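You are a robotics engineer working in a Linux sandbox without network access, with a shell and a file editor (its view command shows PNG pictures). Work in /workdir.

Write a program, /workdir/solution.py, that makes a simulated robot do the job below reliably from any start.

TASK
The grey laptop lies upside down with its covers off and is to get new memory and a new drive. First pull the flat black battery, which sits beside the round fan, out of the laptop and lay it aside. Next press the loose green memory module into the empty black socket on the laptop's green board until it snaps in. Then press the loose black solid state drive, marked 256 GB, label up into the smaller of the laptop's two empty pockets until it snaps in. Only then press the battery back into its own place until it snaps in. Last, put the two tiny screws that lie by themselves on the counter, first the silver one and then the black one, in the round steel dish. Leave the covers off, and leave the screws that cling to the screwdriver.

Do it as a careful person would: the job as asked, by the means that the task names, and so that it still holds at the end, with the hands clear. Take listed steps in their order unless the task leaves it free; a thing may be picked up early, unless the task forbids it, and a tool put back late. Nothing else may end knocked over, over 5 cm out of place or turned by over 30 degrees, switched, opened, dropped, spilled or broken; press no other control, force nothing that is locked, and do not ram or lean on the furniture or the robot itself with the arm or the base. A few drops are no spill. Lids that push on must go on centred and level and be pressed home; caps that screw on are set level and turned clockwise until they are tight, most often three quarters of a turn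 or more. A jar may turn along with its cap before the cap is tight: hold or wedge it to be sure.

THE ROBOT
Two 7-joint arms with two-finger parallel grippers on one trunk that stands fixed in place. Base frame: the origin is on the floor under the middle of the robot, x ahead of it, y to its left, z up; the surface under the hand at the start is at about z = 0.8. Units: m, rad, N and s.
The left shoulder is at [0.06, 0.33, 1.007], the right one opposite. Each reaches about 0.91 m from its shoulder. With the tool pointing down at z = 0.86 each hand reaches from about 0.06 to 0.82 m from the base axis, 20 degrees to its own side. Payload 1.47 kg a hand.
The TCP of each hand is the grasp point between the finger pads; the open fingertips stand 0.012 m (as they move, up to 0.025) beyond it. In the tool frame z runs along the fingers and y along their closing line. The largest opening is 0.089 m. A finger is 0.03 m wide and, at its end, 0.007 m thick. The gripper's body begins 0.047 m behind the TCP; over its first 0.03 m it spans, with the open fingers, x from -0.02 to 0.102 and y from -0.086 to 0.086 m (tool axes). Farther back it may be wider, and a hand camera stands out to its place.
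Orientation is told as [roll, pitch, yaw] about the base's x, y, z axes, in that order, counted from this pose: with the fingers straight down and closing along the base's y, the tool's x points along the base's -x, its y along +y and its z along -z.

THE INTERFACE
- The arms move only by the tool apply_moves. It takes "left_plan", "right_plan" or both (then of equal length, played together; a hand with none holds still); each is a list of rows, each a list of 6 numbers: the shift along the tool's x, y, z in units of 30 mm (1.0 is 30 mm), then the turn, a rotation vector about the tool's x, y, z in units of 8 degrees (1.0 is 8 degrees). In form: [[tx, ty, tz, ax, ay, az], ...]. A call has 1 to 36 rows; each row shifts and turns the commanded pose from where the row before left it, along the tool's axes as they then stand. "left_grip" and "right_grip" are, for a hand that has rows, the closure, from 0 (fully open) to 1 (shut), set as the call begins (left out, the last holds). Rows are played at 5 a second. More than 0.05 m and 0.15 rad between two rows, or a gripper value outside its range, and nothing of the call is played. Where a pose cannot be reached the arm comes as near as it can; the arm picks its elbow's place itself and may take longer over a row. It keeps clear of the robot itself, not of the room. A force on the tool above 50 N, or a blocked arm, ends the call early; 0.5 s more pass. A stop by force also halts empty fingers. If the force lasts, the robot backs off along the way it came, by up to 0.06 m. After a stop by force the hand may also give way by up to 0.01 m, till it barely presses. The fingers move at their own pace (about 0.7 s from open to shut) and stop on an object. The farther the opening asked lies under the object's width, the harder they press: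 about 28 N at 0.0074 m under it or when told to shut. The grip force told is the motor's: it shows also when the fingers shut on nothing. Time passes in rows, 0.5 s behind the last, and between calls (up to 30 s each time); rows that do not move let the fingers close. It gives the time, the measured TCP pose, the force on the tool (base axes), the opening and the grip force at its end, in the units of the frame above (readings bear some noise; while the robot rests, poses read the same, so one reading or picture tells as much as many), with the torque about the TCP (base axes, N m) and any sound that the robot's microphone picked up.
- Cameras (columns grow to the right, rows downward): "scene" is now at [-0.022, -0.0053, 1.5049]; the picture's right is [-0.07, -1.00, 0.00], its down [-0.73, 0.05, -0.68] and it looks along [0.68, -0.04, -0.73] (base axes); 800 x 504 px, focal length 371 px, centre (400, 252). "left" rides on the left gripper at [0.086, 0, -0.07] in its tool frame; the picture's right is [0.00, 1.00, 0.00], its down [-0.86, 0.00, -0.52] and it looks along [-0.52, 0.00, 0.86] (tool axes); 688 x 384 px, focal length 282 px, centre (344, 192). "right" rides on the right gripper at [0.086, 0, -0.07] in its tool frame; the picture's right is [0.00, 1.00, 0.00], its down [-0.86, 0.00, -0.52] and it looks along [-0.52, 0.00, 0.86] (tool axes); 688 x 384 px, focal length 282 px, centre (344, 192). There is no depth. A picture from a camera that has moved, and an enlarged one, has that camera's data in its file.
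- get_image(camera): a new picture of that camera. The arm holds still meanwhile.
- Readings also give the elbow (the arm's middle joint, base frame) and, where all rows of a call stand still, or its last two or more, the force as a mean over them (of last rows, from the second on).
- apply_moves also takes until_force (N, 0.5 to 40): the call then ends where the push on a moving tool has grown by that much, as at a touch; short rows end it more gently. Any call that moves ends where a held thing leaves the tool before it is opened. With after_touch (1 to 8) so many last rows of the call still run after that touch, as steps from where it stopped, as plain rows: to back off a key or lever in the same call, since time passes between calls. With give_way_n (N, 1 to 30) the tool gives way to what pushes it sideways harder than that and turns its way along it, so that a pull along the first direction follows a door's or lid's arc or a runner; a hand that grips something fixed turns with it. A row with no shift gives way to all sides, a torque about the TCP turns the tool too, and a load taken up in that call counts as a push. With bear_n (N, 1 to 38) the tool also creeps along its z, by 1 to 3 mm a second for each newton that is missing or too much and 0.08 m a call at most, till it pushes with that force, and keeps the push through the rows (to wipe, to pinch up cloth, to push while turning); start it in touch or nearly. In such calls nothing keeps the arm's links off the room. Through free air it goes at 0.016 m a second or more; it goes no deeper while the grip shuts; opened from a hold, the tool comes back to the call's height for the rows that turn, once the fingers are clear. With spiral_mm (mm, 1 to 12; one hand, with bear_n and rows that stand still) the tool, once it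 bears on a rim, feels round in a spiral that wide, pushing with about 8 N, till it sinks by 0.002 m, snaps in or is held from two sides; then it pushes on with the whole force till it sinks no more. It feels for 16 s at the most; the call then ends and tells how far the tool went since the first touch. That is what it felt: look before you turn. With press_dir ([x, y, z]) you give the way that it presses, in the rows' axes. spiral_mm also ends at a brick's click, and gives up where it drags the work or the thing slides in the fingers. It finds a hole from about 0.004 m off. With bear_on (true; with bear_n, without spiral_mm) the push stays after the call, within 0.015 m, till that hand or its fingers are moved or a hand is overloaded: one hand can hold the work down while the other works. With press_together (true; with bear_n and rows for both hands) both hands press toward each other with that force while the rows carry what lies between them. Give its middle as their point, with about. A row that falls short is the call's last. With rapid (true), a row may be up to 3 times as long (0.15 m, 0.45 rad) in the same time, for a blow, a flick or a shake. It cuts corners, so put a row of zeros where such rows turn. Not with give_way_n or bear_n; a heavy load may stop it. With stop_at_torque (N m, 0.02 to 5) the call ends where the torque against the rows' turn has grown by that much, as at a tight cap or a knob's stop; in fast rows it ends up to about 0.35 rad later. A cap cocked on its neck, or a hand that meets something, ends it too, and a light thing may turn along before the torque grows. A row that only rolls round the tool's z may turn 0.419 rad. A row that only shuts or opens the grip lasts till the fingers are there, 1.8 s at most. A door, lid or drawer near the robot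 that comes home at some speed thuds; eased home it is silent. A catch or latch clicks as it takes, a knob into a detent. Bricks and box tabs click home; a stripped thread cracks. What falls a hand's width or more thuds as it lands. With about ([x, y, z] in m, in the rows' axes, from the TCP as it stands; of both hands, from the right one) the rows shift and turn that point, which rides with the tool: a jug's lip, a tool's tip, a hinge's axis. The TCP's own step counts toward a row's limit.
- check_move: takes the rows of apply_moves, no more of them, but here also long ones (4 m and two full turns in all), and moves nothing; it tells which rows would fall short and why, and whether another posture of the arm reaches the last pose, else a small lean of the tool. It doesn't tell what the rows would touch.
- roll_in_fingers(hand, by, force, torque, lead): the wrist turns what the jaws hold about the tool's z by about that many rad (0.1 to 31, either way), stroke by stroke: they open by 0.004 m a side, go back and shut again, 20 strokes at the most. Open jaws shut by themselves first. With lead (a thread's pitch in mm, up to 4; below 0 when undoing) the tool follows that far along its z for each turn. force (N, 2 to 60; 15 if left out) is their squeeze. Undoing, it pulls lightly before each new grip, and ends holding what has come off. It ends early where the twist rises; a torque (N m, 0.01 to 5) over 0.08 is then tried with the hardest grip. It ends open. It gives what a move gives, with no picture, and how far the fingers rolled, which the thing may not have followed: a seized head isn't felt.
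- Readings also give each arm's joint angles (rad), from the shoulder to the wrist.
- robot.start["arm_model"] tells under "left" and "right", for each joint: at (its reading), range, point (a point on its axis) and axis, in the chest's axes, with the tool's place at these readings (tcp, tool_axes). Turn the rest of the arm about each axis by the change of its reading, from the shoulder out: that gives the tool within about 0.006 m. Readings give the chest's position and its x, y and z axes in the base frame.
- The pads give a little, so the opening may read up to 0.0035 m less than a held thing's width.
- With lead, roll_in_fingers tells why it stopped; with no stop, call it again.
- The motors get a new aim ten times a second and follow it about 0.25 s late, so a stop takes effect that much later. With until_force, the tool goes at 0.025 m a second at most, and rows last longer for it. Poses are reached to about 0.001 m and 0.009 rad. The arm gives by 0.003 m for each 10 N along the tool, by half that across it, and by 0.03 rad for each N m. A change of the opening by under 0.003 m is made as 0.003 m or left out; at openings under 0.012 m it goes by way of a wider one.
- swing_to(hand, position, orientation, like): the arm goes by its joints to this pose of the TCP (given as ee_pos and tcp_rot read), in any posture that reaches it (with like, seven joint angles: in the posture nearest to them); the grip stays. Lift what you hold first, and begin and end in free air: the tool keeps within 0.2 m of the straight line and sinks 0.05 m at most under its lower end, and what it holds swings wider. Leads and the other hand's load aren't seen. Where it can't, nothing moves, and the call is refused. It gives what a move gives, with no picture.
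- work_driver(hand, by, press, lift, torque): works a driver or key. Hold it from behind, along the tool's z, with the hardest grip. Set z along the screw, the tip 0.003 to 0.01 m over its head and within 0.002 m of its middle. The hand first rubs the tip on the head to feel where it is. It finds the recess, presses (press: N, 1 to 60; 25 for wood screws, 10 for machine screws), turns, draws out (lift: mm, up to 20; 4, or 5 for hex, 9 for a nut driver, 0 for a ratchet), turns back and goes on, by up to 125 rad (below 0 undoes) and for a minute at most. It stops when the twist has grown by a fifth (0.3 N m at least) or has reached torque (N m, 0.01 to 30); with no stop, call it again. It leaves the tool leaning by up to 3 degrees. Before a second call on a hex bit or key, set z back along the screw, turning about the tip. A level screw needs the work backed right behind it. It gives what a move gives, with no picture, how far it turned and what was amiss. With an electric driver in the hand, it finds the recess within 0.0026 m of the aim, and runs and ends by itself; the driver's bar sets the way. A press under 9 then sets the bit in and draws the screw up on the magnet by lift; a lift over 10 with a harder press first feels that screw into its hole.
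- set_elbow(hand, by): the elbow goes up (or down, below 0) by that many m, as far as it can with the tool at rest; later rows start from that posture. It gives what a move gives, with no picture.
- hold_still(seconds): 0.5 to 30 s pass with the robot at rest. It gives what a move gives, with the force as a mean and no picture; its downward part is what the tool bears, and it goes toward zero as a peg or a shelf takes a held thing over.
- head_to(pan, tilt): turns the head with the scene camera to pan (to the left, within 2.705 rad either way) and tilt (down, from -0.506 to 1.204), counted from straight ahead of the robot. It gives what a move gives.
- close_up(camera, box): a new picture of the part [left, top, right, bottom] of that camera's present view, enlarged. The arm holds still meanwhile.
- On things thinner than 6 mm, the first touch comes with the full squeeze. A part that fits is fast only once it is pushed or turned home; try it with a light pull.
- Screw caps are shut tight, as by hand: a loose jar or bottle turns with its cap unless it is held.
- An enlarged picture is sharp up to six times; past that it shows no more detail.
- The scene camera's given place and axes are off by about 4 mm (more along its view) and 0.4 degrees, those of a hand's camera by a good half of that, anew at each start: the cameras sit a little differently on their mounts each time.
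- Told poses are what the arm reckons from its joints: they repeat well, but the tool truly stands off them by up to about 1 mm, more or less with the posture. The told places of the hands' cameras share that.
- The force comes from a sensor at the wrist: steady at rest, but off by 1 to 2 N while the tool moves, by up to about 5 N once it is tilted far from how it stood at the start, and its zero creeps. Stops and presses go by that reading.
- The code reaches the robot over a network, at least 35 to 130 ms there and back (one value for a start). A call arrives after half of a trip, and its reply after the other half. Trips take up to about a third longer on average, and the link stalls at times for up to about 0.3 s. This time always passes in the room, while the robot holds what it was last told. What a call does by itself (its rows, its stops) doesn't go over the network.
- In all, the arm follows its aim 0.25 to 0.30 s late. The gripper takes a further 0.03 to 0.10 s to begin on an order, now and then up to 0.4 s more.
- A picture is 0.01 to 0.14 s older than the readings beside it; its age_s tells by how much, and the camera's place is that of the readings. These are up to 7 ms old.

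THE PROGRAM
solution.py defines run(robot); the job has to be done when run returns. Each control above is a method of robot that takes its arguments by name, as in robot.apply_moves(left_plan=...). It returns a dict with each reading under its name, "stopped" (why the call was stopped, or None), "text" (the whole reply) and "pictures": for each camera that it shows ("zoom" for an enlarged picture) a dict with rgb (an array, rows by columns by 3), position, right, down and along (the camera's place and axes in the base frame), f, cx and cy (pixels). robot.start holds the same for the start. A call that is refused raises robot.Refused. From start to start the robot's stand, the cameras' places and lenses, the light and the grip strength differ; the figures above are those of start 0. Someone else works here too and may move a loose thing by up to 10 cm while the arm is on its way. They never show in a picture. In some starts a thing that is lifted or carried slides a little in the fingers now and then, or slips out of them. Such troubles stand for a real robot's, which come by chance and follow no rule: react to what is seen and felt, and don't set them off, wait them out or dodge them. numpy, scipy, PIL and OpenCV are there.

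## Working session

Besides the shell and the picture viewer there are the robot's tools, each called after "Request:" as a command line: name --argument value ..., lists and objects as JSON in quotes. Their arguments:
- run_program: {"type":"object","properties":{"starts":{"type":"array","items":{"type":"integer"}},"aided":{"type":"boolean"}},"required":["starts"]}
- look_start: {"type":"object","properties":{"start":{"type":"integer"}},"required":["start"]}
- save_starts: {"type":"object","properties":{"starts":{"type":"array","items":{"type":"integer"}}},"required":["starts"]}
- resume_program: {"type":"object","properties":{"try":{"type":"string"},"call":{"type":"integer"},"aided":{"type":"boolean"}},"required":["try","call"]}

Start 0 reads:
clock: 0.0
left_ee_pos: [0.4387, 0.1462, 1.0556]
left_tcp_rot: [0.0, 0.0, 0.0]
left_wrist_force: [0.0, 0.0, 0.0]
left_torque: [0.0, 0.0, 0.0]
left_grip_width: 0.0887
left_gripper_force: 0.0
left_joint angles: [1.098, -0.241, -0.574, 1.995, -0.133, 1.351, -2.574]
left_elbow: [0.073, 0.3668, 1.302]
right_ee_pos: [0.3577, -0.1594, 1.1606]
right_tcp_rot: [-0.002, 0.0, 0.0]
right_wrist_force: [0.0, 0.0, 0.0]
right_torque: [0.0, 0.0, 0.0]
right_grip_width: 0.0887
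right_gripper_force: 0.1
right_joint angles: [1.108, -0.452, -0.412, 1.869, -0.178, 1.689, -2.429]
right_elbow: [0.0411, -0.4151, 1.2919]
chest position: [0.0001, -0.0, 1.0072]
chest axes: [[1.0, 0.0, 0.0], [0.0, 1.0, 0.0], [0.0, 0.0, 1.0]]
head pan, tilt: [-0.066, 0.826]
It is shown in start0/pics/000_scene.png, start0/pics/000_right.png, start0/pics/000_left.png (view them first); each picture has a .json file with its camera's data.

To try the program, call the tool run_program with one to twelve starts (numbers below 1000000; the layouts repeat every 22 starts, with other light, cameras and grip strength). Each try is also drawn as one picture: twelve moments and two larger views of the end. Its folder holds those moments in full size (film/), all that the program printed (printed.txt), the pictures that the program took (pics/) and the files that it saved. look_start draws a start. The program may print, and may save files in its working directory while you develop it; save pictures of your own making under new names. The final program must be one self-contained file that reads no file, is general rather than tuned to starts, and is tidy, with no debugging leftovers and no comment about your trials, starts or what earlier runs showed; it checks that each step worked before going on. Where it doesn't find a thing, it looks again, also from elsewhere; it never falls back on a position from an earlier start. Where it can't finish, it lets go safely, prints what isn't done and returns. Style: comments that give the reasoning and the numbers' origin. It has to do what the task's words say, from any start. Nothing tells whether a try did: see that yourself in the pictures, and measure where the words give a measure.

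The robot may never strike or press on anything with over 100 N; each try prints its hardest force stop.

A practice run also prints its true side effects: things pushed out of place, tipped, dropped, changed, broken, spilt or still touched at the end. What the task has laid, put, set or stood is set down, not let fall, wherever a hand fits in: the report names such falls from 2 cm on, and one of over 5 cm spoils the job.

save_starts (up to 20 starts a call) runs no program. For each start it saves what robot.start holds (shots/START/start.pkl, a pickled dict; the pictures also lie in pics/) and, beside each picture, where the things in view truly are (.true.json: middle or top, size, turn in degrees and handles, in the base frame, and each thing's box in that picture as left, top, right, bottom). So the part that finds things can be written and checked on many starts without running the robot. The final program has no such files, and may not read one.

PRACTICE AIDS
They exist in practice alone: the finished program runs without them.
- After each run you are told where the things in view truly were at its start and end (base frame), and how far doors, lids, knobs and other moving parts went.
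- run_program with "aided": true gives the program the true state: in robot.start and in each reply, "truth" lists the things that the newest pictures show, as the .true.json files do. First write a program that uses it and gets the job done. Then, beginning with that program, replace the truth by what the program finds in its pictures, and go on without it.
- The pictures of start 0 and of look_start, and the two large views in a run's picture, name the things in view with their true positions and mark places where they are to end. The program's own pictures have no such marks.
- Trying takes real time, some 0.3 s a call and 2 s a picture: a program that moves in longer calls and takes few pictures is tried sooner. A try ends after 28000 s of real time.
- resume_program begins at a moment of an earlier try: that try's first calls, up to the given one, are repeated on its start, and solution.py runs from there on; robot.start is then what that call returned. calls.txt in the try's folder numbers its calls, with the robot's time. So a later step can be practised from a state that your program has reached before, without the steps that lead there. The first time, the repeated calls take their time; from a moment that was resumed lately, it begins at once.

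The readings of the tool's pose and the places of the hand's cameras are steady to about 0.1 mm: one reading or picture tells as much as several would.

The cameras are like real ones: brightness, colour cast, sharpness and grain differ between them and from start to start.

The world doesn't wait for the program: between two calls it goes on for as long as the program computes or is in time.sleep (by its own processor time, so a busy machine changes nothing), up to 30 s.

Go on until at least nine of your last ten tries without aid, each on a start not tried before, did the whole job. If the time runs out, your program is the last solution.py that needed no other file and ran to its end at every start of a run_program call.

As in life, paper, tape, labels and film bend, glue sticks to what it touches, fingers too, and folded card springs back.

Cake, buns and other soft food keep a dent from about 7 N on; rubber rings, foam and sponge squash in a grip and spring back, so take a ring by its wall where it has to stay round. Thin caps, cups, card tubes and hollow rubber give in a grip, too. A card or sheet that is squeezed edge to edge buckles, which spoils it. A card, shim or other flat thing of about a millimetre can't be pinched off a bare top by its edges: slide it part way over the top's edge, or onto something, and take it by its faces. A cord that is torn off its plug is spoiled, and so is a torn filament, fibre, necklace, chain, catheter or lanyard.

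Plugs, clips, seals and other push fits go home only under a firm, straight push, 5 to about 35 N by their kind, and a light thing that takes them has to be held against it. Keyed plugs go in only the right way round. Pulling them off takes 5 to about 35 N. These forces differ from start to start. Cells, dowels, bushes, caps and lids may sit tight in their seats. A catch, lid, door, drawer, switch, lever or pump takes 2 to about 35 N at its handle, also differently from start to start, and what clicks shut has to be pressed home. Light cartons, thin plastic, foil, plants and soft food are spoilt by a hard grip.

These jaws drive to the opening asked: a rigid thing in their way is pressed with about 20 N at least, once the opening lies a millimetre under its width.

```bash
cd /workdir; ls -laR . | head -50; cat start0/pics/*.json; nproc; free -g; python3 -c "import cv2, scipy, numpy; print(cv2.__version__, scipy.__version__, numpy.__version__)"; pip list 2>/dev/null
```

```text
.:
total 16
drwxr-xr-x  4 agent agent 4096 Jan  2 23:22 .
drwxr-xr-x 22 root  root  4096 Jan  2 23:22 ..
drwxr-xr-x  2 agent agent 4096 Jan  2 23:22 pics
drwxr-xr-x  3 agent agent 4096 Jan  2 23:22 start0

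./pics:
total 8
drwxr-xr-x 2 agent agent 4096 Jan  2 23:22 .
drwxr-xr-x 4 agent agent 4096 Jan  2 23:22 ..

./start0:
total 12
drwxr-xr-x 3 agent agent 4096 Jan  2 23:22 .
drwxr-xr-x 4 agent agent 4096 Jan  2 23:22 ..
drwxr-xr-x 2 agent agent 4096 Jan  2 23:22 pics

./start0/pics:
total 1292
drwxr-xr-x 2 agent agent   4096 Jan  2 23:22 .
drwxr-xr-x 3 agent agent   4096 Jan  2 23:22 ..
-rw-r--r-- 1 agent agent    196 Jan  1  1970 000_left.json
-rw-r--r-- 1 agent agent 387379 Jan  1  1970 000_left.png
-rw-r--r-- 1 agent agent    196 Jan  1  1970 000_right.json
-rw-r--r-- 1 agent agent 335669 Jan  1  1970 000_right.png
-rw-r--r-- 1 agent agent    198 Jan  1  1970 000_scene.json
-rw-r--r-- 1 agent agent 577018 Jan  1  1970 000_scene.png
{"position": [0.3528, 0.1454, 1.1262], "right": [0.001, 1.0, -0.0001], "down": [0.8556, -0.0008, 0.5177], "along": [0.5177, -0.0006, -0.8556], "f": 281.9, "cx": 344.0, "cy": 192.0, "age_s": 0.133}{"position": [0.2725, -0.159, 1.2305], "right": [0.0001, 1.0, -0.0019], "down": [0.8559, 0.0009, 0.5171], "along": [0.5171, -0.0017, -0.8559], "f": 281.9, "cx": 344.0, "cy": 192.0, "age_s": 0.118}{"position": [-0.022, -0.0053, 1.5049], "right": [-0.066, -0.9978, 0.0], "down": [-0.7334, 0.0485, -0.6781], "along": [0.6766, -0.0448, -0.735], "f": 370.9, "cx": 400.0, "cy": 252.0, "age_s": 0.115}2
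               total        used        free      shared  buff/cache   available
Mem:               3           0           3           0           0           3
Swap:              0           0           0
4.12.0 1.16.1 2.3.5
```

View /workdir/start0/pics/000_scene.png

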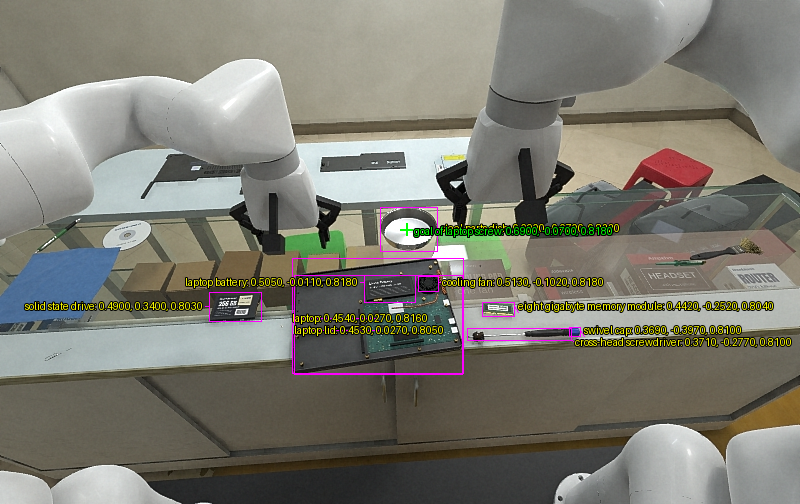

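View /workdir/start0/pics/000_right.png

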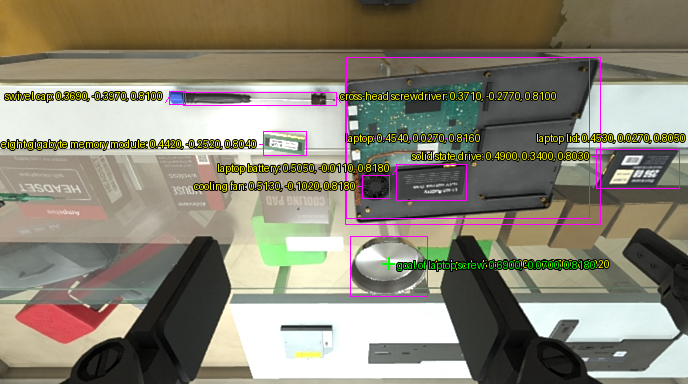

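View /workdir/start0/pics/000_left.png

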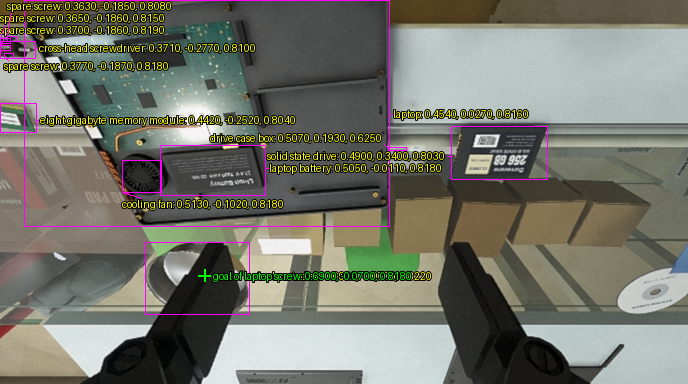

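Request:
save_starts --starts '[0,1,2,3,4,5,6,7,8,9,10,11,12,13,14,15,16,17,18,19]'

```text
shots/0: start.pkl, pics/000_scene.true.json, pics/000_right.true.json, pics/000_left.true.json
shots/1: start.pkl, pics/000_scene.true.json, pics/000_right.true.json, pics/000_left.true.json
shots/2: start.pkl, pics/000_scene.true.json, pics/000_right.true.json, pics/000_left.true.json
shots/3: start.pkl, pics/000_scene.true.json, pics/000_right.true.json, pics/000_left.true.json
shots/4: start.pkl, pics/000_scene.true.json, pics/000_right.true.json, pics/000_left.true.json
shots/5: start.pkl, pics/000_scene.true.json, pics/000_right.true.json, pics/000_left.true.json
shots/6: start.pkl, pics/000_scene.true.json, pics/000_right.true.json, pics/000_left.true.json
shots/7: start.pkl, pics/000_scene.true.json, pics/000_right.true.json, pics/000_left.true.json
shots/8: start.pkl, pics/000_scene.true.json, pics/000_right.true.json, pics/000_left.true.json
shots/9: start.pkl, pics/000_scene.true.json, pics/000_right.true.json, pics/000_left.true.json
shots/10: start.pkl, pics/000_scene.true.json, pics/000_right.true.json, pics/000_left.true.json
shots/11: start.pkl, pics/000_scene.true.json, pics/000_right.true.json, pics/000_left.true.json
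shots/12: start.pkl, pics/000_scene.true.json, pics/000_right.true.json, pics/000_left.true.json
shots/13: start.pkl, pics/000_scene.true.json, pics/000_right.true.json, pics/000_left.true.json
shots/14: start.pkl, pics/000_scene.true.json, pics/000_right.true.json, pics/000_left.true.json
shots/15: start.pkl, pics/000_scene.true.json, pics/000_right.true.json, pics/000_left.true.json
shots/16: start.pkl, pics/000_scene.true.json, pics/000_right.true.json, pics/000_left.true.json
shots/17: start.pkl, pics/000_scene.true.json, pics/000_right.true.json, pics/000_left.true.json
shots/18: start.pkl, pics/000_scene.true.json, pics/000_right.true.json, pics/000_left.true.json
shots/19: start.pkl, pics/000_scene.true.json, pics/000_right.true.json, pics/000_left.true.json
```

Request:
save_starts --starts '[20,21]'

```text
shots/20: start.pkl, pics/000_scene.true.json, pics/000_right.true.json, pics/000_left.true.json
shots/21: start.pkl, pics/000_scene.true.json, pics/000_right.true.json, pics/000_left.true.json
```

```bash
cd /workdir; ls -R shots/0; for c in scene right left; do echo $c; cat shots/0/pics/000_$c.true.json; echo; done; python3 -c "
import pickle
d=pickle.load(open('shots/0/start.pkl','rb'))
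for k,v in d.items():
    if k=='pictures':
        for c,p in v.items(): print(c,{a:(b if a!='rgb' else b.shape) for a,b in p.items()})
    else: print(repr(k),repr(v))
"
```

```text
shots/0:
pics
start.pkl

shots/0/pics:
000_left.json
000_left.png
000_left.true.json
000_right.json
000_right.png
000_right.true.json
000_scene.json
000_scene.png
000_scene.true.json
scene
{"time_s": 0.0, "things": [{"name": "laptop", "centre": [0.454, 0.027, 0.816], "size": [0.344, 0.246, 0.014], "yaw": -85.0, "tilt": 0, "foot_top_z": [0.809, 0.823], "box": [292, 258, 463, 373]}, {"name": "steel parts dish", "centre": [0.69, -0.07, 0.822], "size": [0.15, 0.146, 0.042], "yaw": -90.0, "tilt": 1, "foot_top_z": [0.799, 0.845], "box": [380, 207, 437, 251]}, {"name": "laptop lid", "centre": [0.453, 0.027, 0.805], "handles": [[0.332, 0.016, 0.805]], "moves": "turns", "axis": [0.09, -1.0, 0.0], "pivot": [0.572, 0.038, 0.809], "now": -0.0, "shut_open": [0.0, 135.0], "box": [294, 275, 462, 374]}, {"name": "laptop battery", "centre": [0.505, -0.011, 0.818], "size": [0.112, 0.058, 0.009], "yaw": -85.0, "tilt": 0, "foot_top_z": [0.813, 0.822], "box": [364, 275, 415, 302]}, {"name": "solid state drive", "centre": [0.49, 0.34, 0.803], "size": [0.1, 0.07, 0.007], "yaw": -90.0, "tilt": 0, "foot_top_z": [0.8, 0.807], "box": [209, 292, 261, 321]}, {"name": "spare screw", "centre": [0.37, -0.186, 0.819], "size": [0.005, 0.004, 0.007], "yaw": 178.0, "tilt": 89, "foot_top_z": [0.816, 0.821]}, {"name": "spare screw", "centre": [0.377, -0.187, 0.818], "size": [0.005, 0.004, 0.007], "yaw": 0.0, "tilt": 97, "foot_top_z": [0.815, 0.822]}, {"name": "spare screw", "centre": [0.365, -0.186, 0.815], "size": [0.005, 0.004, 0.007], "yaw": 179.0, "tilt": 89, "foot_top_z": [0.812, 0.818]}, {"name": "cooling fan", "centre":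 [0.513, -0.102, 0.818], "moves": "turns", "axis": [0.0, 0.0, 1.0], "pivot": [0.513, -0.102, 0.817], "now": -0.0, "shut_open": [0.0, 360.0], "box": [418, 276, 438, 291]}, {"name": "spare screw", "centre": [0.363, -0.185, 0.808], "size": [0.005, 0.004, 0.007], "yaw": 179.0, "tilt": 102, "foot_top_z": [0.805, 0.811]}, {"name": "eight gigabyte memory module", "centre": [0.442, -0.252, 0.804], "size": [0.068, 0.03, 0.004], "yaw": -99.0, "tilt": 0, "foot_top_z": [0.802, 0.806], "box": [482, 302, 514, 316]}, {"name": "cross-head screwdriver", "centre": [0.371, -0.277, 0.81], "size": [0.22, 0.016, 0.015], "yaw": -91.0, "tilt": 2, "foot_top_z": [0.801, 0.818], "box": [467, 328, 571, 340]}, {"name": "swivel cap", "centre": [0.369, -0.397, 0.81], "moves": "turns", "axis": [-0.02, -1.0, 0.01], "pivot": [0.369, -0.396, 0.81], "now": 0.0, "shut_open": [0.0, 360.0], "box": [569, 327, 580, 336]}, {"name": "drive case box", "centre": [0.507, 0.193, 0.625], "size": [0.14, 0.095, 0.03], "yaw": -89.0, "tilt": 0, "foot_top_z": [0.61, 0.64]}]}
right
{"time_s": 0.0, "things": [{"name": "laptop", "centre": [0.454, 0.027, 0.816], "size": [0.344, 0.246, 0.014], "yaw": -85.0, "tilt": 0, "foot_top_z": [0.809, 0.823], "box": [345, 57, 600, 224]}, {"name": "steel parts dish", "centre": [0.69, -0.07, 0.822], "size": [0.15, 0.146, 0.042], "yaw": -90.0, "tilt": 1, "foot_top_z": [0.799, 0.845], "box": [350, 236, 427, 296]}, {"name": "laptop lid", "centre": [0.453, 0.027, 0.805], "handles": [[0.332, 0.016, 0.805]], "moves": "turns", "axis": [0.09, -1.0, 0.0], "pivot": [0.572, 0.038, 0.809], "now": -0.0, "shut_open": [0.0, 135.0], "box": [346, 57, 589, 218]}, {"name": "laptop battery", "centre": [0.505, -0.011, 0.818], "size": [0.112, 0.058, 0.009], "yaw": -85.0, "tilt": 0, "foot_top_z": [0.813, 0.822], "box":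 [396, 164, 466, 200]}, {"name": "solid state drive", "centre": [0.49, 0.34, 0.803], "size": [0.1, 0.07, 0.007], "yaw": -90.0, "tilt": 0, "foot_top_z": [0.8, 0.807], "box": [596, 149, 679, 188]}, {"name": "spare screw", "centre": [0.37, -0.186, 0.819], "size": [0.005, 0.004, 0.007], "yaw": 178.0, "tilt": 89, "foot_top_z": [0.816, 0.821]}, {"name": "spare screw", "centre": [0.377, -0.187, 0.818], "size": [0.005, 0.004, 0.007], "yaw": 0.0, "tilt": 97, "foot_top_z": [0.815, 0.822]}, {"name": "spare screw", "centre": [0.365, -0.186, 0.815], "size": [0.005, 0.004, 0.007], "yaw": 179.0, "tilt": 89, "foot_top_z": [0.812, 0.818]}, {"name": "cooling fan", "centre": [0.513, -0.102, 0.818], "moves": "turns", "axis": [0.0, 0.0, 1.0], "pivot": [0.513, -0.102, 0.817], "now": -0.0, "shut_open": [0.0, 360.0], "box": [362, 175, 389, 198]}, {"name": "spare screw", "centre": [0.363, -0.185, 0.808], "size": [0.005, 0.004, 0.007], "yaw": 179.0, "tilt": 102, "foot_top_z": [0.805, 0.811]}, {"name": "eight gigabyte memory module", "centre": [0.442, -0.252, 0.804], "size": [0.068, 0.03, 0.004], "yaw": -99.0, "tilt": 0, "foot_top_z": [0.802, 0.806], "box": [263, 131, 306, 155]}, {"name": "cross-head screwdriver", "centre": [0.371, -0.277, 0.81], "size": [0.22, 0.016, 0.015], "yaw": -91.0, "tilt": 2, "foot_top_z": [0.801, 0.818], "box": [183, 92, 336, 105]}, {"name": "swivel cap", "centre": [0.369, -0.397, 0.81], "moves": "turns", "axis": [-0.02, -1.0, 0.01], "pivot": [0.369, -0.396, 0.81], "now": 0.0, "shut_open": [0.0, 360.0], "box": [169, 91, 185, 104]}, {"name": "drive case box", "centre": [0.507, 0.193, 0.625], "size": [0.14, 0.095, 0.03], "yaw": -89.0, "tilt": 0, "foot_top_z": [0.61, 0.64]}]}
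left
{"time_s": 0.0, "things": [{"name": "laptop", "centre": [0.454, 0.027, 0.816], "size": [0.344, 0.246, 0.014], "yaw": -85.0, "tilt": 0, "foot_top_z": [0.809, 0.823], "box": [24, 0, 389, 226]}, {"name": "steel parts dish", "centre": [0.69, -0.07, 0.822], "size": [0.15, 0.146, 0.042], "yaw": -90.0, "tilt": 1, "foot_top_z": [0.799, 0.845], "box": [145, 242, 249, 314]}, {"name": "laptop lid", "centre": [0.453, 0.027, 0.805], "handles": [[0.332, 0.016, 0.805]], "moves": "turns", "axis": [0.09, -1.0, 0.0], "pivot": [0.572, 0.038, 0.809], "now": -0.0, "shut_open": [0.0, 135.0]}, {"name": "laptop battery", "centre": [0.505, -0.011, 0.818], "size": [0.112, 0.058, 0.009], "yaw": -85.0, "tilt": 0, "foot_top_z": [0.813, 0.822], "box": [160, 145, 265, 195]}, {"name": "solid state drive", "centre": [0.49, 0.34, 0.803], "size": [0.1, 0.07, 0.007], "yaw": -90.0, "tilt": 0, "foot_top_z": [0.8, 0.807], "box": [451, 126, 547, 179]}, {"name": "spare screw", "centre": [0.37, -0.186, 0.819], "size": [0.005, 0.004, 0.007], "yaw": 178.0, "tilt": 89, "foot_top_z": [0.816, 0.821], "box": [0, 45, 10, 50]}, {"name": "spare screw", "centre": [0.377, -0.187, 0.818], "size": [0.005, 0.004, 0.007], "yaw": 0.0, "tilt": 97, "foot_top_z": [0.815, 0.822], "box": [4, 53, 13, 58]}, {"name": "spare screw", "centre": [0.365, -0.186, 0.815], "size": [0.005, 0.004, 0.007], "yaw": 179.0, "tilt": 89, "foot_top_z": [0.812, 0.818], "box": [0, 38, 10, 43]}, {"name": "cooling fan", "centre": [0.513, -0.102, 0.818], "moves": "turns", "axis": [0.0, 0.0, 1.0], "pivot": [0.513, -0.102, 0.817], "now": -0.0, "shut_open": [0.0, 360.0], "box": [122, 160, 161, 192]}, {"name": "spare screw", "centre": [0.363, -0.185, 0.808], "size": [0.005, 0.004, 0.007], "yaw": 179.0, "tilt": 102, "foot_top_z": [0.805, 0.811], "box": [7, 36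, 16, 41]}, {"name": "eight gigabyte memory module", "centre": [0.442, -0.252, 0.804], "size": [0.068, 0.03, 0.004], "yaw": -99.0, "tilt": 0, "foot_top_z": [0.802, 0.806], "box": [0, 103, 36, 132]}, {"name": "cross-head screwdriver", "centre": [0.371, -0.277, 0.81], "size": [0.22, 0.016, 0.015], "yaw": -91.0, "tilt": 2, "foot_top_z": [0.801, 0.818], "box": [0, 41, 35, 58]}, {"name": "swivel cap", "centre": [0.369, -0.397, 0.81], "moves": "turns", "axis": [-0.02, -1.0, 0.01], "pivot": [0.369, -0.396, 0.81], "now": 0.0, "shut_open": [0.0, 360.0]}, {"name": "drive case box", "centre": [0.507, 0.193, 0.625], "size": [0.14, 0.095, 0.03], "yaw": -89.0, "tilt": 0, "foot_top_z": [0.61, 0.64], "box": [388, 147, 406, 150]}]}
'stopped' None
'text' 'clock: 0.0\nleft_ee_pos: [0.4387, 0.1462, 1.0556]\nleft_tcp_rot: [0.0, 0.0, 0.0]\nleft_wrist_force: [0.0, 0.0, 0.0]\nleft_torque: [0.0, 0.0, 0.0]\nleft_grip_width: 0.0887\nleft_gripper_force: 0.0\nleft_joint angles: [1.098, -0.241, -0.574, 1.995, -0.133, 1.351, -2.574]\nleft_elbow: [0.073, 0.3668, 1.302]\nright_ee_pos: [0.3577, -0.1594, 1.1606]\nright_tcp_rot: [-0.002, 0.0, 0.0]\nright_wrist_force: [0.0, 0.0, 0.0]\nright_torque: [0.0, 0.0, 0.0]\nright_grip_width: 0.0887\nright_gripper_force: 0.1\nright_joint angles: [1.108, -0.452, -0.412, 1.869, -0.178, 1.689, -2.429]\nright_elbow: [0.0411, -0.4151, 1.2919]\nchest position: [0.0001, -0.0, 1.0072]\nchest axes: [[1.0, 0.0, 0.0], [0.0, 1.0, 0.0], [0.0, 0.0, 1.0]]\nhead pan, tilt: [-0.066, 0.826]'
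'clock' 0.0
'left_ee_pos' [0.4387, 0.1462, 1.0556]
'left_tcp_rot' [0.0, 0.0, 0.0]
'left_wrist_force' [0.0, 0.0, 0.0]
'left_torque' [0.0, 0.0, 0.0]
'left_grip_width' 0.0887
'left_gripper_force' 0.0
'left_joint angles' [1.098, -0.241, -0.574, 1.995, -0.133, 1.351, -2.574]
'left_elbow' [0.073, 0.3668, 1.302]
'right_ee_pos' [0.3577, -0.1594, 1.1606]
'right_tcp_rot' [-0.002, 0.0, 0.0]
'right_wrist_force' [0.0, 0.0, 0.0]
'right_torque' [0.0, 0.0, 0.0]
'right_grip_width' 0.0887
'right_gripper_force' 0.1
'right_joint angles' [1.108, -0.452, -0.412, 1.869, -0.178, 1.689, -2.429]
'right_elbow' [0.0411, -0.4151, 1.2919]
'chest position' [0.0001, -0.0, 1.0072]
'chest axes' [[1.0, 0.0, 0.0], [0.0, 1.0, 0.0], [0.0, 0.0, 1.0]]
'head pan, tilt' [-0.066, 0.826]
scene {'position': array([-0.022 , -0.0053,  1.5049]), 'right': array([-0.066 , -0.9978,  0.    ]), 'down': array([-0.7334,  0.0485, -0.6781]), 'along': array([ 0.6766, -0.0448, -0.735 ]), 'f': 370.9, 'cx': 400.0, 'cy': 252.0, 'age_s': 0.115, 'rgb': (504, 800, 3)}
right {'position': array([ 0.2725, -0.159 ,  1.2305]), 'right': array([ 1.0e-04,  1.0e+00, -1.9e-03]), 'down': array([0.8559, 0.0009, 0.5171]), 'along': array([ 0.5171, -0.0017, -0.8559]), 'f': 281.9, 'cx': 344.0, 'cy': 192.0, 'age_s': 0.118, 'rgb': (384, 688, 3)}
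left {'position': array([0.3528, 0.1454, 1.1262]), 'right': array([ 1.e-03,  1.e+00, -1.e-04]), 'down': array([ 8.556e-01, -8.000e-04,  5.177e-01]), 'along': array([ 5.177e-01, -6.000e-04, -8.556e-01]), 'f': 281.9, 'cx': 344.0, 'cy': 192.0, 'age_s': 0.133, 'rgb': (384, 688, 3)}
'arm_model' {'left': {'at': [1.09851, -0.24068, -0.57386, 1.99561, -0.13317, 1.35106, -2.57506], 'range': [[-3.05433, 3.05433], [-2.02458, 2.05949], [-3.05433, 3.05433], [-0.05236, 3.15905], [-3.05433, 3.05433], [-1.65806, 3.10669], [-3.05433, 3.05433]], 'point': [[0.06, 0.33, 0.0], [0.06, 0.33, 0.0], [0.0282, 0.3922, 0.2846], [0.0731, 0.367, 0.2951], [0.3747, 0.1871, 0.2954], [0.3747, 0.1871, 0.2954], [0.4388, 0.1463, 0.1984]], 'axis': [[0.0, 0.0, -1.0], [0.8906, 0.4548, 0.0], [0.1084, -0.2122, -0.9712], [0.5081, 0.8515, -0.1294], [-0.8232, 0.5243, 0.2179], [0.5372, 0.8434, 0.0002], [-0.0002, -0.0001, 1.0]], 'slides': [False, False, False, False, False, False, False], 'tcp': [0.4388, 0.1463, 0.0486], 'tool_axes': [[-1.0, 0.0006, -0.0002], [0.0006, 1.0, 0.0001], [0.0002, 0.0001, -1.0]]}, 'right': {'at': [1.10846, -0.45204, -0.41172, 1.86995, -0.17802, 1.69035, -2.42897], 'range': [[-3.05433, 3.05433], [-2.02458, 2.05949], [-3.05433, 3.05433], [-0.05236, 3.15905], [-3.05433, 3.05433], [-1.65806, 3.10669], [-3.05433, 3.05433]], 'point': [[0.06, -0.33, 0.0], [0.06, -0.33, 0.0], [0.0029, -0.4446, 0.2636], [0.041, -0.4152, 0.2846], [0.3004, -0.2088, 0.4006], [0.3004, -0.2088, 0.4006], [0.3578, -0.1593, 0.3035]], 'axis': [[0.0, 0.0, 1.0], [-0.895, 0.446, 0.0], [-0.1948, -0.391, 0.8995], [-0.6597, 0.7309, 0.1748], [0.751, 0.6497, 0.1176], [-0.6542, 0.7563, -0.0011], [-0.0005, -0.0019, -1.0]], 'slides': [False, False, False, False, False, False, False], 'tcp': [0.3577, -0.1596, 0.1537], 'tool_axes': [[-1.0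, -0.0005, 0.0006], [-0.0005, 1.0, -0.0019], [-0.0005, -0.0019, -1.0]]}}
```

```bash
cd /workdir; python3 -c "
import json,pickle
for s in range(22):
    T={}
    for c in ['scene','left','right']:
        for t in json.load(open(f'shots/{s}/pics/000_{c}.true.json'))['things']:
            T[(t['name'],tuple(t['centre']))]=t
    d=pickle.load(open(f'shots/{s}/start.pkl','rb'))
    print('---',s,d['left_ee_pos'],d['right_ee_pos'],d['chest position'],d['head pan, tilt'],[ (round(p['f']),p['rgb'].shape) for p in d['pictures'].values()])
    for k,t in sorted(T.items()):
        if t['name'] in('spare screw','laptop lid','swivel cap'): continue
        print('  ',t['name'],t['centre'],t.get('size'),t.get('yaw'),t.get('tilt'),t.get('foot_top_z'))
"
python3 -c "
from PIL import Image
for k in range(0,22,6):
    W=Image.new('RGB',(1600,1512))
    for i in range(6):
        if k+i<22: W.paste(Image.open(f'/workdir/shots/{k+i}/pics/000_scene.png'),((i%2)*800,(i//2)*504))
    W.save(f'/workdir/pics/m{k}.png')
"
```

```text
--- 0 [0.4387, 0.1462, 1.0556] [0.3577, -0.1594, 1.1606] [0.0001, -0.0, 1.0072] [-0.066, 0.826] [(371, (504, 800, 3)), (282, (384, 688, 3)), (282, (384, 688, 3))]
   cooling fan [0.513, -0.102, 0.818] None None None None
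   cross-head screwdriver [0.371, -0.277, 0.81] [0.22, 0.016, 0.015] -91.0 2 [0.801, 0.818]
   drive case box [0.507, 0.193, 0.625] [0.14, 0.095, 0.03] -89.0 0 [0.61, 0.64]
   eight gigabyte memory module [0.442, -0.252, 0.804] [0.068, 0.03, 0.004] -99.0 0 [0.802, 0.806]
   laptop [0.454, 0.027, 0.816] [0.344, 0.246, 0.014] -85.0 0 [0.809, 0.823]
   laptop battery [0.505, -0.011, 0.818] [0.112, 0.058, 0.009] -85.0 0 [0.813, 0.822]
   solid state drive [0.49, 0.34, 0.803] [0.1, 0.07, 0.007] -90.0 0 [0.8, 0.807]
   steel parts dish [0.69, -0.07, 0.822] [0.15, 0.146, 0.042] -90.0 1 [0.799, 0.845]
--- 1 [0.449, 0.2229, 1.0825] [0.3573, -0.162, 1.0983] [0.0001, -0.0, 1.0068] [-0.157, 0.969] [(407, (504, 800, 3)), (282, (384, 688, 3)), (282, (384, 688, 3))]
   cooling fan [0.563, -0.102, 0.818] None None None None
   cross-head screwdriver [0.421, -0.277, 0.81] [0.22, 0.016, 0.015] -91.0 2 [0.801, 0.818]
   eight gigabyte memory module [0.492, -0.252, 0.804] [0.068, 0.03, 0.004] -99.0 0 [0.802, 0.806]
   laptop [0.504, 0.027, 0.816] [0.344, 0.246, 0.014] -85.0 0 [0.809, 0.823]
   laptop battery [0.555, -0.011, 0.818] [0.112, 0.058, 0.009] -85.0 0 [0.813, 0.822]
   solid state drive [0.54, 0.34, 0.803] [0.1, 0.07, 0.007] -90.0 0 [0.8, 0.807]
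   steel parts dish [0.74, -0.07, 0.822] [0.15, 0.146, 0.042] -90.0 1 [0.799, 0.845]
--- 2 [0.4454, 0.1261, 1.0611] [0.3318, -0.2079, 1.1281] [-0.0001, -0.0, 1.0069] [0.112, 0.867] [(333, (504, 800, 3)), (282, (384, 688, 3)), (282, (384, 688, 3))]
   cooling fan [0.563, -0.152, 0.818] None None None None
   cross-head screwdriver [0.421, -0.327, 0.81] [0.22, 0.016, 0.015] -91.0 2 [0.801, 0.818]
   eight gigabyte memory module [0.492, -0.302, 0.804] [0.068, 0.03, 0.004] -99.0 0 [0.802, 0.806]
   laptop [0.504, -0.023, 0.816] [0.344, 0.246, 0.014] -85.0 0 [0.809, 0.823]
   laptop battery [0.555, -0.061, 0.818] [0.112, 0.058, 0.009] -85.0 0 [0.813, 0.822]
   solid state drive [0.54, 0.29, 0.803] [0.1, 0.07, 0.007] -90.0 0 [0.8, 0.807]
   steel parts dish [0.74, -0.12, 0.822] [0.15, 0.146, 0.042] -90.0 1 [0.799, 0.845]
--- 3 [0.3641, 0.1441, 1.107] [0.4222, -0.1893, 1.0833] [-0.0001, -0.0001, 1.0071] [0.063, 0.993] [(300, (504, 800, 3)), (282, (384, 688, 3)), (282, (384, 688, 3))]
   anti-slip mat [0.507, -0.489, 0.801] None None None None
   cooling fan [0.513, -0.102, 0.818] None None None None
   cross-head screwdriver [0.371, -0.277, 0.81] [0.22, 0.016, 0.015] -91.0 2 [0.801, 0.818]
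   eight gigabyte memory module [0.442, -0.252, 0.804] [0.068, 0.03, 0.004] -99.0 0 [0.802, 0.806]
   laptop [0.454, 0.027, 0.816] [0.344, 0.246, 0.014] -85.0 0 [0.809, 0.823]
   laptop battery [0.505, -0.011, 0.818] [0.112, 0.058, 0.009] -85.0 0 [0.813, 0.822]
   solid state drive [0.49, 0.34, 0.803] [0.1, 0.07, 0.007] -90.0 0 [0.8, 0.807]
   steel parts dish [0.69, -0.07, 0.822] [0.15, 0.146, 0.042] -90.0 1 [0.799, 0.845]
--- 4 [0.4114, 0.2121, 1.0838] [0.3562, -0.1626, 1.1411] [0.0001, -0.0001, 1.007] [0.232, 0.976] [(378, (504, 800, 3)), (282, (384, 688, 3)), (282, (384, 688, 3))]
   cooling fan [0.563, -0.102, 0.818] None None None None
   cross-head screwdriver [0.421, -0.277, 0.81] [0.22, 0.016, 0.015] -91.0 2 [0.801, 0.818]
   eight gigabyte memory module [0.492, -0.252, 0.804] [0.068, 0.03, 0.004] -99.0 0 [0.802, 0.806]
   laptop [0.504, 0.027, 0.816] [0.344, 0.246, 0.014] -85.0 0 [0.809, 0.823]
   laptop battery [0.555, -0.011, 0.818] [0.112, 0.058, 0.009] -85.0 0 [0.813, 0.822]
   solid state drive [0.54, 0.34, 0.803] [0.1, 0.07, 0.007] -90.0 0 [0.8, 0.807]
   steel parts dish [0.74, -0.07, 0.822] [0.15, 0.146, 0.042] -90.0 1 [0.799, 0.845]
--- 5 [0.3789, 0.0997, 1.0979] [0.35, -0.1743, 1.1455] [0.0, -0.0001, 1.0069] [-0.082, 0.759] [(363, (504, 800, 3)), (282, (384, 688, 3)), (282, (384, 688, 3))]
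   cooling fan [0.563, -0.152, 0.818] None None None None
   cross-head screwdriver [0.421, -0.327, 0.81] [0.22, 0.016, 0.015] -91.0 2 [0.801, 0.818]
   eight gigabyte memory module [0.492, -0.302, 0.804] [0.068, 0.03, 0.004] -99.0 0 [0.802, 0.806]
   laptop [0.504, -0.023, 0.816] [0.344, 0.246, 0.014] -85.0 0 [0.809, 0.823]
   laptop battery [0.555, -0.061, 0.818] [0.112, 0.058, 0.009] -85.0 0 [0.813, 0.822]
   solid state drive [0.54, 0.29, 0.803] [0.1, 0.07, 0.007] -90.0 0 [0.8, 0.807]
   steel parts dish [0.74, -0.12, 0.822] [0.15, 0.146, 0.042] -90.0 1 [0.799, 0.845]
--- 6 [0.3496, 0.1767, 1.0995] [0.3738, -0.1185, 1.1485] [-0.0001, 0.0, 1.007] [-0.03, 1.005] [(381, (504, 800, 3)), (282, (384, 688, 3)), (282, (384, 688, 3))]
   cooling fan [0.513, -0.102, 0.818] None None None None
   cross-head screwdriver [0.371, -0.277, 0.81] [0.22, 0.016, 0.015] -91.0 2 [0.801, 0.818]
   eight gigabyte memory module [0.442, -0.252, 0.804] [0.068, 0.03, 0.004] -99.0 0 [0.802, 0.806]
   laptop [0.454, 0.027, 0.816] [0.344, 0.246, 0.014] -85.0 0 [0.809, 0.823]
   laptop battery [0.505, -0.011, 0.818] [0.112, 0.058, 0.009] -85.0 0 [0.813, 0.822]
   solid state drive [0.49, 0.34, 0.803] [0.1, 0.07, 0.007] -90.0 0 [0.8, 0.807]
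   steel parts dish [0.69, -0.07, 0.822] [0.15, 0.146, 0.042] -90.0 1 [0.799, 0.845]
--- 7 [0.3623, 0.1487, 1.1356] [0.3492, -0.1761, 1.1342] [0.0001, -0.0001, 1.007] [-0.068, 0.935] [(337, (504, 800, 3)), (282, (384, 688, 3)), (282, (384, 688, 3))]
   cooling fan [0.563, -0.102, 0.818] None None None None
   cross-head screwdriver [0.421, -0.277, 0.81] [0.22, 0.016, 0.015] -91.0 2 [0.801, 0.818]
   eight gigabyte memory module [0.492, -0.252, 0.804] [0.068, 0.03, 0.004] -99.0 0 [0.802, 0.806]
   laptop [0.504, 0.027, 0.816] [0.344, 0.246, 0.014] -85.0 0 [0.809, 0.823]
   laptop battery [0.555, -0.011, 0.818] [0.112, 0.058, 0.009] -85.0 0 [0.813, 0.822]
   solid state drive [0.54, 0.34, 0.803] [0.1, 0.07, 0.007] -90.0 0 [0.8, 0.807]
   steel parts dish [0.74, -0.07, 0.822] [0.15, 0.146, 0.042] -90.0 1 [0.799, 0.845]
--- 8 [0.3812, 0.0895, 1.1224] [0.3967, -0.2384, 1.0851] [0.0002, -0.0002, 1.007] [0.209, 0.864] [(344, (504, 800, 3)), (282, (384, 688, 3)), (282, (384, 688, 3))]
   anti-slip mat [0.557, -0.539, 0.801] None None None None
   cooling fan [0.563, -0.152, 0.818] None None None None
   cross-head screwdriver [0.421, -0.327, 0.81] [0.22, 0.016, 0.015] -91.0 2 [0.801, 0.818]
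   eight gigabyte memory module [0.492, -0.302, 0.804] [0.068, 0.03, 0.004] -99.0 0 [0.802, 0.806]
   laptop [0.504, -0.023, 0.816] [0.344, 0.246, 0.014] -85.0 0 [0.809, 0.823]
   laptop battery [0.555, -0.061, 0.818] [0.112, 0.058, 0.009] -85.0 0 [0.813, 0.822]
   solid state drive [0.54, 0.29, 0.803] [0.1, 0.07, 0.007] -90.0 0 [0.8, 0.807]
   steel parts dish [0.74, -0.12, 0.822] [0.15, 0.146, 0.042] -90.0 1 [0.799, 0.845]
--- 9 [0.4143, 0.2077, 1.0759] [0.3591, -0.1569, 1.0913] [-0.0, -0.0, 1.0071] [-0.173, 0.913] [(351, (504, 800, 3)), (282, (384, 688, 3)), (282, (384, 688, 3))]
   cooling fan [0.513, -0.102, 0.818] None None None None
   cross-head screwdriver [0.371, -0.277, 0.81] [0.22, 0.016, 0.015] -91.0 2 [0.801, 0.818]
   eight gigabyte memory module [0.442, -0.252, 0.804] [0.068, 0.03, 0.004] -99.0 0 [0.802, 0.806]
   laptop [0.454, 0.027, 0.816] [0.344, 0.246, 0.014] -85.0 0 [0.809, 0.823]
   laptop battery [0.505, -0.011, 0.818] [0.112, 0.058, 0.009] -85.0 0 [0.813, 0.822]
   solid state drive [0.49, 0.34, 0.803] [0.1, 0.07, 0.007] -90.0 0 [0.8, 0.807]
   steel parts dish [0.69, -0.07, 0.822] [0.15, 0.146, 0.042] -90.0 1 [0.799, 0.845]
--- 10 [0.3479, 0.1798, 1.1488] [0.374, -0.1147, 1.082] [-0.0, -0.0002, 1.007] [0.312, 0.998] [(303, (504, 800, 3)), (282, (384, 688, 3)), (282, (384, 688, 3))]
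   cooling fan [0.563, -0.102, 0.818] None None None None
   cross-head screwdriver [0.421, -0.277, 0.81] [0.22, 0.016, 0.015] -91.0 2 [0.801, 0.818]
   eight gigabyte memory module [0.492, -0.252, 0.804] [0.068, 0.03, 0.004] -99.0 0 [0.802, 0.806]
   laptop [0.504, 0.027, 0.816] [0.344, 0.246, 0.014] -85.0 0 [0.809, 0.823]
   laptop battery [0.555, -0.011, 0.818] [0.112, 0.058, 0.009] -85.0 0 [0.813, 0.822]
   solid state drive [0.54, 0.34, 0.803] [0.1, 0.07, 0.007] -90.0 0 [0.8, 0.807]
   steel parts dish [0.74, -0.07, 0.822] [0.15, 0.146, 0.042] -90.0 1 [0.799, 0.845]
--- 11 [0.3706, 0.1272, 1.0755] [0.4024, -0.2284, 1.095] [-0.0002, -0.0002, 1.0071] [-0.072, 0.874] [(404, (504, 800, 3)), (282, (384, 688, 3)), (282, (384, 688, 3))]
   cooling fan [0.563, -0.152, 0.818] None None None None
   cross-head screwdriver [0.421, -0.327, 0.81] [0.22, 0.016, 0.015] -91.0 2 [0.801, 0.818]
   eight gigabyte memory module [0.492, -0.302, 0.804] [0.068, 0.03, 0.004] -99.0 0 [0.802, 0.806]
   laptop [0.504, -0.023, 0.816] [0.344, 0.246, 0.014] -85.0 0 [0.809, 0.823]
   laptop battery [0.555, -0.061, 0.818] [0.112, 0.058, 0.009] -85.0 0 [0.813, 0.822]
   solid state drive [0.54, 0.29, 0.803] [0.1, 0.07, 0.007] -90.0 0 [0.8, 0.807]
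   steel parts dish [0.74, -0.12, 0.822] [0.15, 0.146, 0.042] -90.0 1 [0.799, 0.845]
--- 12 [0.37, 0.1283, 1.0928] [0.3715, -0.1237, 1.1345] [0.0, -0.0, 1.007] [-0.058, 0.97] [(380, (504, 800, 3)), (282, (384, 688, 3)), (282, (384, 688, 3))]
   cooling fan [0.513, -0.102, 0.818] None None None None
   cross-head screwdriver [0.371, -0.277, 0.81] [0.22, 0.016, 0.015] -91.0 2 [0.801, 0.818]
   eight gigabyte memory module [0.442, -0.252, 0.804] [0.068, 0.03, 0.004] -99.0 0 [0.802, 0.806]
   laptop [0.454, 0.027, 0.816] [0.344, 0.246, 0.014] -85.0 0 [0.809, 0.823]
   laptop battery [0.505, -0.011, 0.818] [0.112, 0.058, 0.009] -85.0 0 [0.813, 0.822]
   solid state drive [0.49, 0.34, 0.803] [0.1, 0.07, 0.007] -90.0 0 [0.8, 0.807]
   steel parts dish [0.69, -0.07, 0.822] [0.15, 0.146, 0.042] -90.0 1 [0.799, 0.845]
--- 13 [0.3697, 0.1306, 1.1556] [0.3667, -0.1378, 1.1007] [0.0001, 0.0001, 1.007] [-0.176, 0.916] [(334, (504, 800, 3)), (282, (384, 688, 3)), (282, (384, 688, 3))]
   cooling fan [0.563, -0.102, 0.818] None None None None
   cross-head screwdriver [0.421, -0.277, 0.81] [0.22, 0.016, 0.015] -91.0 2 [0.801, 0.818]
   eight gigabyte memory module [0.492, -0.252, 0.804] [0.068, 0.03, 0.004] -99.0 0 [0.802, 0.806]
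   laptop [0.504, 0.027, 0.816] [0.344, 0.246, 0.014] -85.0 0 [0.809, 0.823]
   laptop battery [0.555, -0.011, 0.818] [0.112, 0.058, 0.009] -85.0 0 [0.813, 0.822]
   solid state drive [0.54, 0.34, 0.803] [0.1, 0.07, 0.007] -90.0 0 [0.8, 0.807]
   steel parts dish [0.74, -0.07, 0.822] [0.15, 0.146, 0.042] -90.0 1 [0.799, 0.845]
--- 14 [0.3593, 0.1564, 1.145] [0.3543, -0.1665, 1.1584] [0.0001, -0.0002, 1.0069] [0.014, 1.009] [(332, (504, 800, 3)), (282, (384, 688, 3)), (282, (384, 688, 3))]
   cooling fan [0.563, -0.152, 0.818] None None None None
   cross-head screwdriver [0.421, -0.327, 0.81] [0.22, 0.016, 0.015] -91.0 2 [0.801, 0.818]
   eight gigabyte memory module [0.492, -0.302, 0.804] [0.068, 0.03, 0.004] -99.0 0 [0.802, 0.806]
   laptop [0.504, -0.023, 0.816] [0.344, 0.246, 0.014] -85.0 0 [0.809, 0.823]
   laptop battery [0.555, -0.061, 0.818] [0.112, 0.058, 0.009] -85.0 0 [0.813, 0.822]
   solid state drive [0.54, 0.29, 0.803] [0.1, 0.07, 0.007] -90.0 0 [0.8, 0.807]
   steel parts dish [0.74, -0.12, 0.822] [0.15, 0.146, 0.042] -90.0 1 [0.799, 0.845]
--- 15 [0.3605, 0.1531, 1.1405] [0.4384, -0.1481, 1.0571] [-0.0, -0.0, 1.0071] [-0.093, 0.981] [(344, (504, 800, 3)), (282, (384, 688, 3)), (282, (384, 688, 3))]
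   anti-slip mat [0.507, -0.489, 0.801] None None None None
   cooling fan [0.513, -0.102, 0.818] None None None None
   cross-head screwdriver [0.371, -0.277, 0.81] [0.22, 0.016, 0.015] -91.0 2 [0.801, 0.818]
   eight gigabyte memory module [0.442, -0.252, 0.804] [0.068, 0.03, 0.004] -99.0 0 [0.802, 0.806]
   laptop [0.454, 0.027, 0.816] [0.344, 0.246, 0.014] -85.0 0 [0.809, 0.823]
   laptop battery [0.505, -0.011, 0.818] [0.112, 0.058, 0.009] -85.0 0 [0.813, 0.822]
   solid state drive [0.49, 0.34, 0.803] [0.1, 0.07, 0.007] -90.0 0 [0.8, 0.807]
   steel parts dish [0.69, -0.07, 0.822] [0.15, 0.146, 0.042] -90.0 1 [0.799, 0.845]
--- 16 [0.3684, 0.1341, 1.1052] [0.3649, -0.1422, 1.1043] [-0.0001, 0.0002, 1.0071] [-0.068, 0.721] [(376, (504, 800, 3)), (282, (384, 688, 3)), (282, (384, 688, 3))]
   cooling fan [0.563, -0.102, 0.818] None None None None
   cross-head screwdriver [0.421, -0.277, 0.81] [0.22, 0.016, 0.015] -91.0 2 [0.801, 0.818]
   eight gigabyte memory module [0.492, -0.252, 0.804] [0.068, 0.03, 0.004] -99.0 0 [0.802, 0.806]
   laptop [0.504, 0.027, 0.816] [0.344, 0.246, 0.014] -85.0 0 [0.809, 0.823]
   laptop battery [0.555, -0.011, 0.818] [0.112, 0.058, 0.009] -85.0 0 [0.813, 0.822]
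   solid state drive [0.54, 0.34, 0.803] [0.1, 0.07, 0.007] -90.0 0 [0.8, 0.807]
   steel parts dish [0.74, -0.07, 0.822] [0.15, 0.146, 0.042] -90.0 1 [0.799, 0.845]
--- 17 [0.4364, 0.1551, 1.0688] [0.3994, -0.2345, 1.0659] [0.0, -0.0001, 1.007] [-0.281, 1.012] [(325, (504, 800, 3)), (282, (384, 688, 3)), (282, (384, 688, 3))]
   anti-slip mat [0.557, -0.539, 0.801] None None None None
   cooling fan [0.563, -0.152, 0.818] None None None None
   cross-head screwdriver [0.421, -0.327, 0.81] [0.22, 0.016, 0.015] -91.0 2 [0.801, 0.818]
   eight gigabyte memory module [0.492, -0.302, 0.804] [0.068, 0.03, 0.004] -99.0 0 [0.802, 0.806]
   laptop [0.504, -0.023, 0.816] [0.344, 0.246, 0.014] -85.0 0 [0.809, 0.823]
   laptop battery [0.555, -0.061, 0.818] [0.112, 0.058, 0.009] -85.0 0 [0.813, 0.822]
   solid state drive [0.54, 0.29, 0.803] [0.1, 0.07, 0.007] -90.0 0 [0.8, 0.807]
   steel parts dish [0.74, -0.12, 0.822] [0.15, 0.146, 0.042] -90.0 1 [0.799, 0.845]
--- 18 [0.3596, 0.1567, 1.1513] [0.4257, -0.1818, 1.0736] [0.0001, 0.0, 1.007] [-0.26, 0.848] [(334, (504, 800, 3)), (282, (384, 688, 3)), (282, (384, 688, 3))]
   cooling fan [0.563, -0.152, 0.818] None None None None
   cross-head screwdriver [0.421, -0.327, 0.81] [0.22, 0.016, 0.015] -91.0 2 [0.801, 0.818]
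   eight gigabyte memory module [0.492, -0.302, 0.804] [0.068, 0.03, 0.004] -99.0 0 [0.802, 0.806]
   laptop [0.504, -0.023, 0.816] [0.344, 0.246, 0.014] -85.0 0 [0.809, 0.823]
   laptop battery [0.555, -0.061, 0.818] [0.112, 0.058, 0.009] -85.0 0 [0.813, 0.822]
   solid state drive [0.54, 0.29, 0.803] [0.1, 0.07, 0.007] -90.0 0 [0.8, 0.807]
   steel parts dish [0.74, -0.12, 0.822] [0.15, 0.146, 0.042] -90.0 1 [0.799, 0.845]
--- 19 [0.3785, 0.101, 1.1395] [0.3928, -0.2445, 1.0959] [-0.0001, 0.0, 1.007] [-0.038, 0.771] [(387, (504, 800, 3)), (282, (384, 688, 3)), (282, (384, 688, 3))]
   anti-slip mat [0.557, -0.539, 0.801] None None None None
   cooling fan [0.563, -0.152, 0.818] None None None None
   cross-head screwdriver [0.421, -0.327, 0.81] [0.22, 0.016, 0.015] -91.0 2 [0.801, 0.818]
   eight gigabyte memory module [0.492, -0.302, 0.804] [0.068, 0.03, 0.004] -99.0 0 [0.802, 0.806]
   laptop [0.504, -0.023, 0.816] [0.344, 0.246, 0.014] -85.0 0 [0.809, 0.823]
   laptop battery [0.555, -0.061, 0.818] [0.112, 0.058, 0.009] -85.0 0 [0.813, 0.822]
   solid state drive [0.54, 0.29, 0.803] [0.1, 0.07, 0.007] -90.0 0 [0.8, 0.807]
   steel parts dish [0.74, -0.12, 0.822] [0.15, 0.146, 0.042] -90.0 1 [0.799, 0.845]
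--- 20 [0.3667, 0.1374, 1.1477] [0.3994, -0.2329, 1.0915] [-0.0001, -0.0001, 1.0071] [-0.19, 0.986] [(306, (504, 800, 3)), (282, (384, 688, 3)), (282, (384, 688, 3))]
   cooling fan [0.563, -0.152, 0.818] None None None None
   cross-head screwdriver [0.421, -0.327, 0.81] [0.22, 0.016, 0.015] -91.0 2 [0.801, 0.818]
   eight gigabyte memory module [0.492, -0.302, 0.804] [0.068, 0.03, 0.004] -99.0 0 [0.802, 0.806]
   laptop [0.504, -0.023, 0.816] [0.344, 0.246, 0.014] -85.0 0 [0.809, 0.823]
   laptop battery [0.555, -0.061, 0.818] [0.112, 0.058, 0.009] -85.0 0 [0.813, 0.822]
   solid state drive [0.54, 0.29, 0.803] [0.1, 0.07, 0.007] -90.0 0 [0.8, 0.807]
   steel parts dish [0.74, -0.12, 0.822] [0.15, 0.146, 0.042] -90.0 1 [0.799, 0.845]
--- 21 [0.3716, 0.1225, 1.1131] [0.328, -0.2133, 1.1334] [-0.0, 0.0, 1.0069] [-0.075, 0.817] [(333, (504, 800, 3)), (282, (384, 688, 3)), (282, (384, 688, 3))]
   cooling fan [0.563, -0.152, 0.818] None None None None
   cross-head screwdriver [0.421, -0.327, 0.81] [0.22, 0.016, 0.015] -91.0 2 [0.801, 0.818]
   eight gigabyte memory module [0.492, -0.302, 0.804] [0.068, 0.03, 0.004] -99.0 0 [0.802, 0.806]
   laptop [0.504, -0.023, 0.816] [0.344, 0.246, 0.014] -85.0 0 [0.809, 0.823]
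   laptop battery [0.555, -0.061, 0.818] [0.112, 0.058, 0.009] -85.0 0 [0.813, 0.822]
   solid state drive [0.54, 0.29, 0.803] [0.1, 0.07, 0.007] -90.0 0 [0.8, 0.807]
   steel parts dish [0.74, -0.12, 0.822] [0.15, 0.146, 0.042] -90.0 1 [0.799, 0.845]
```

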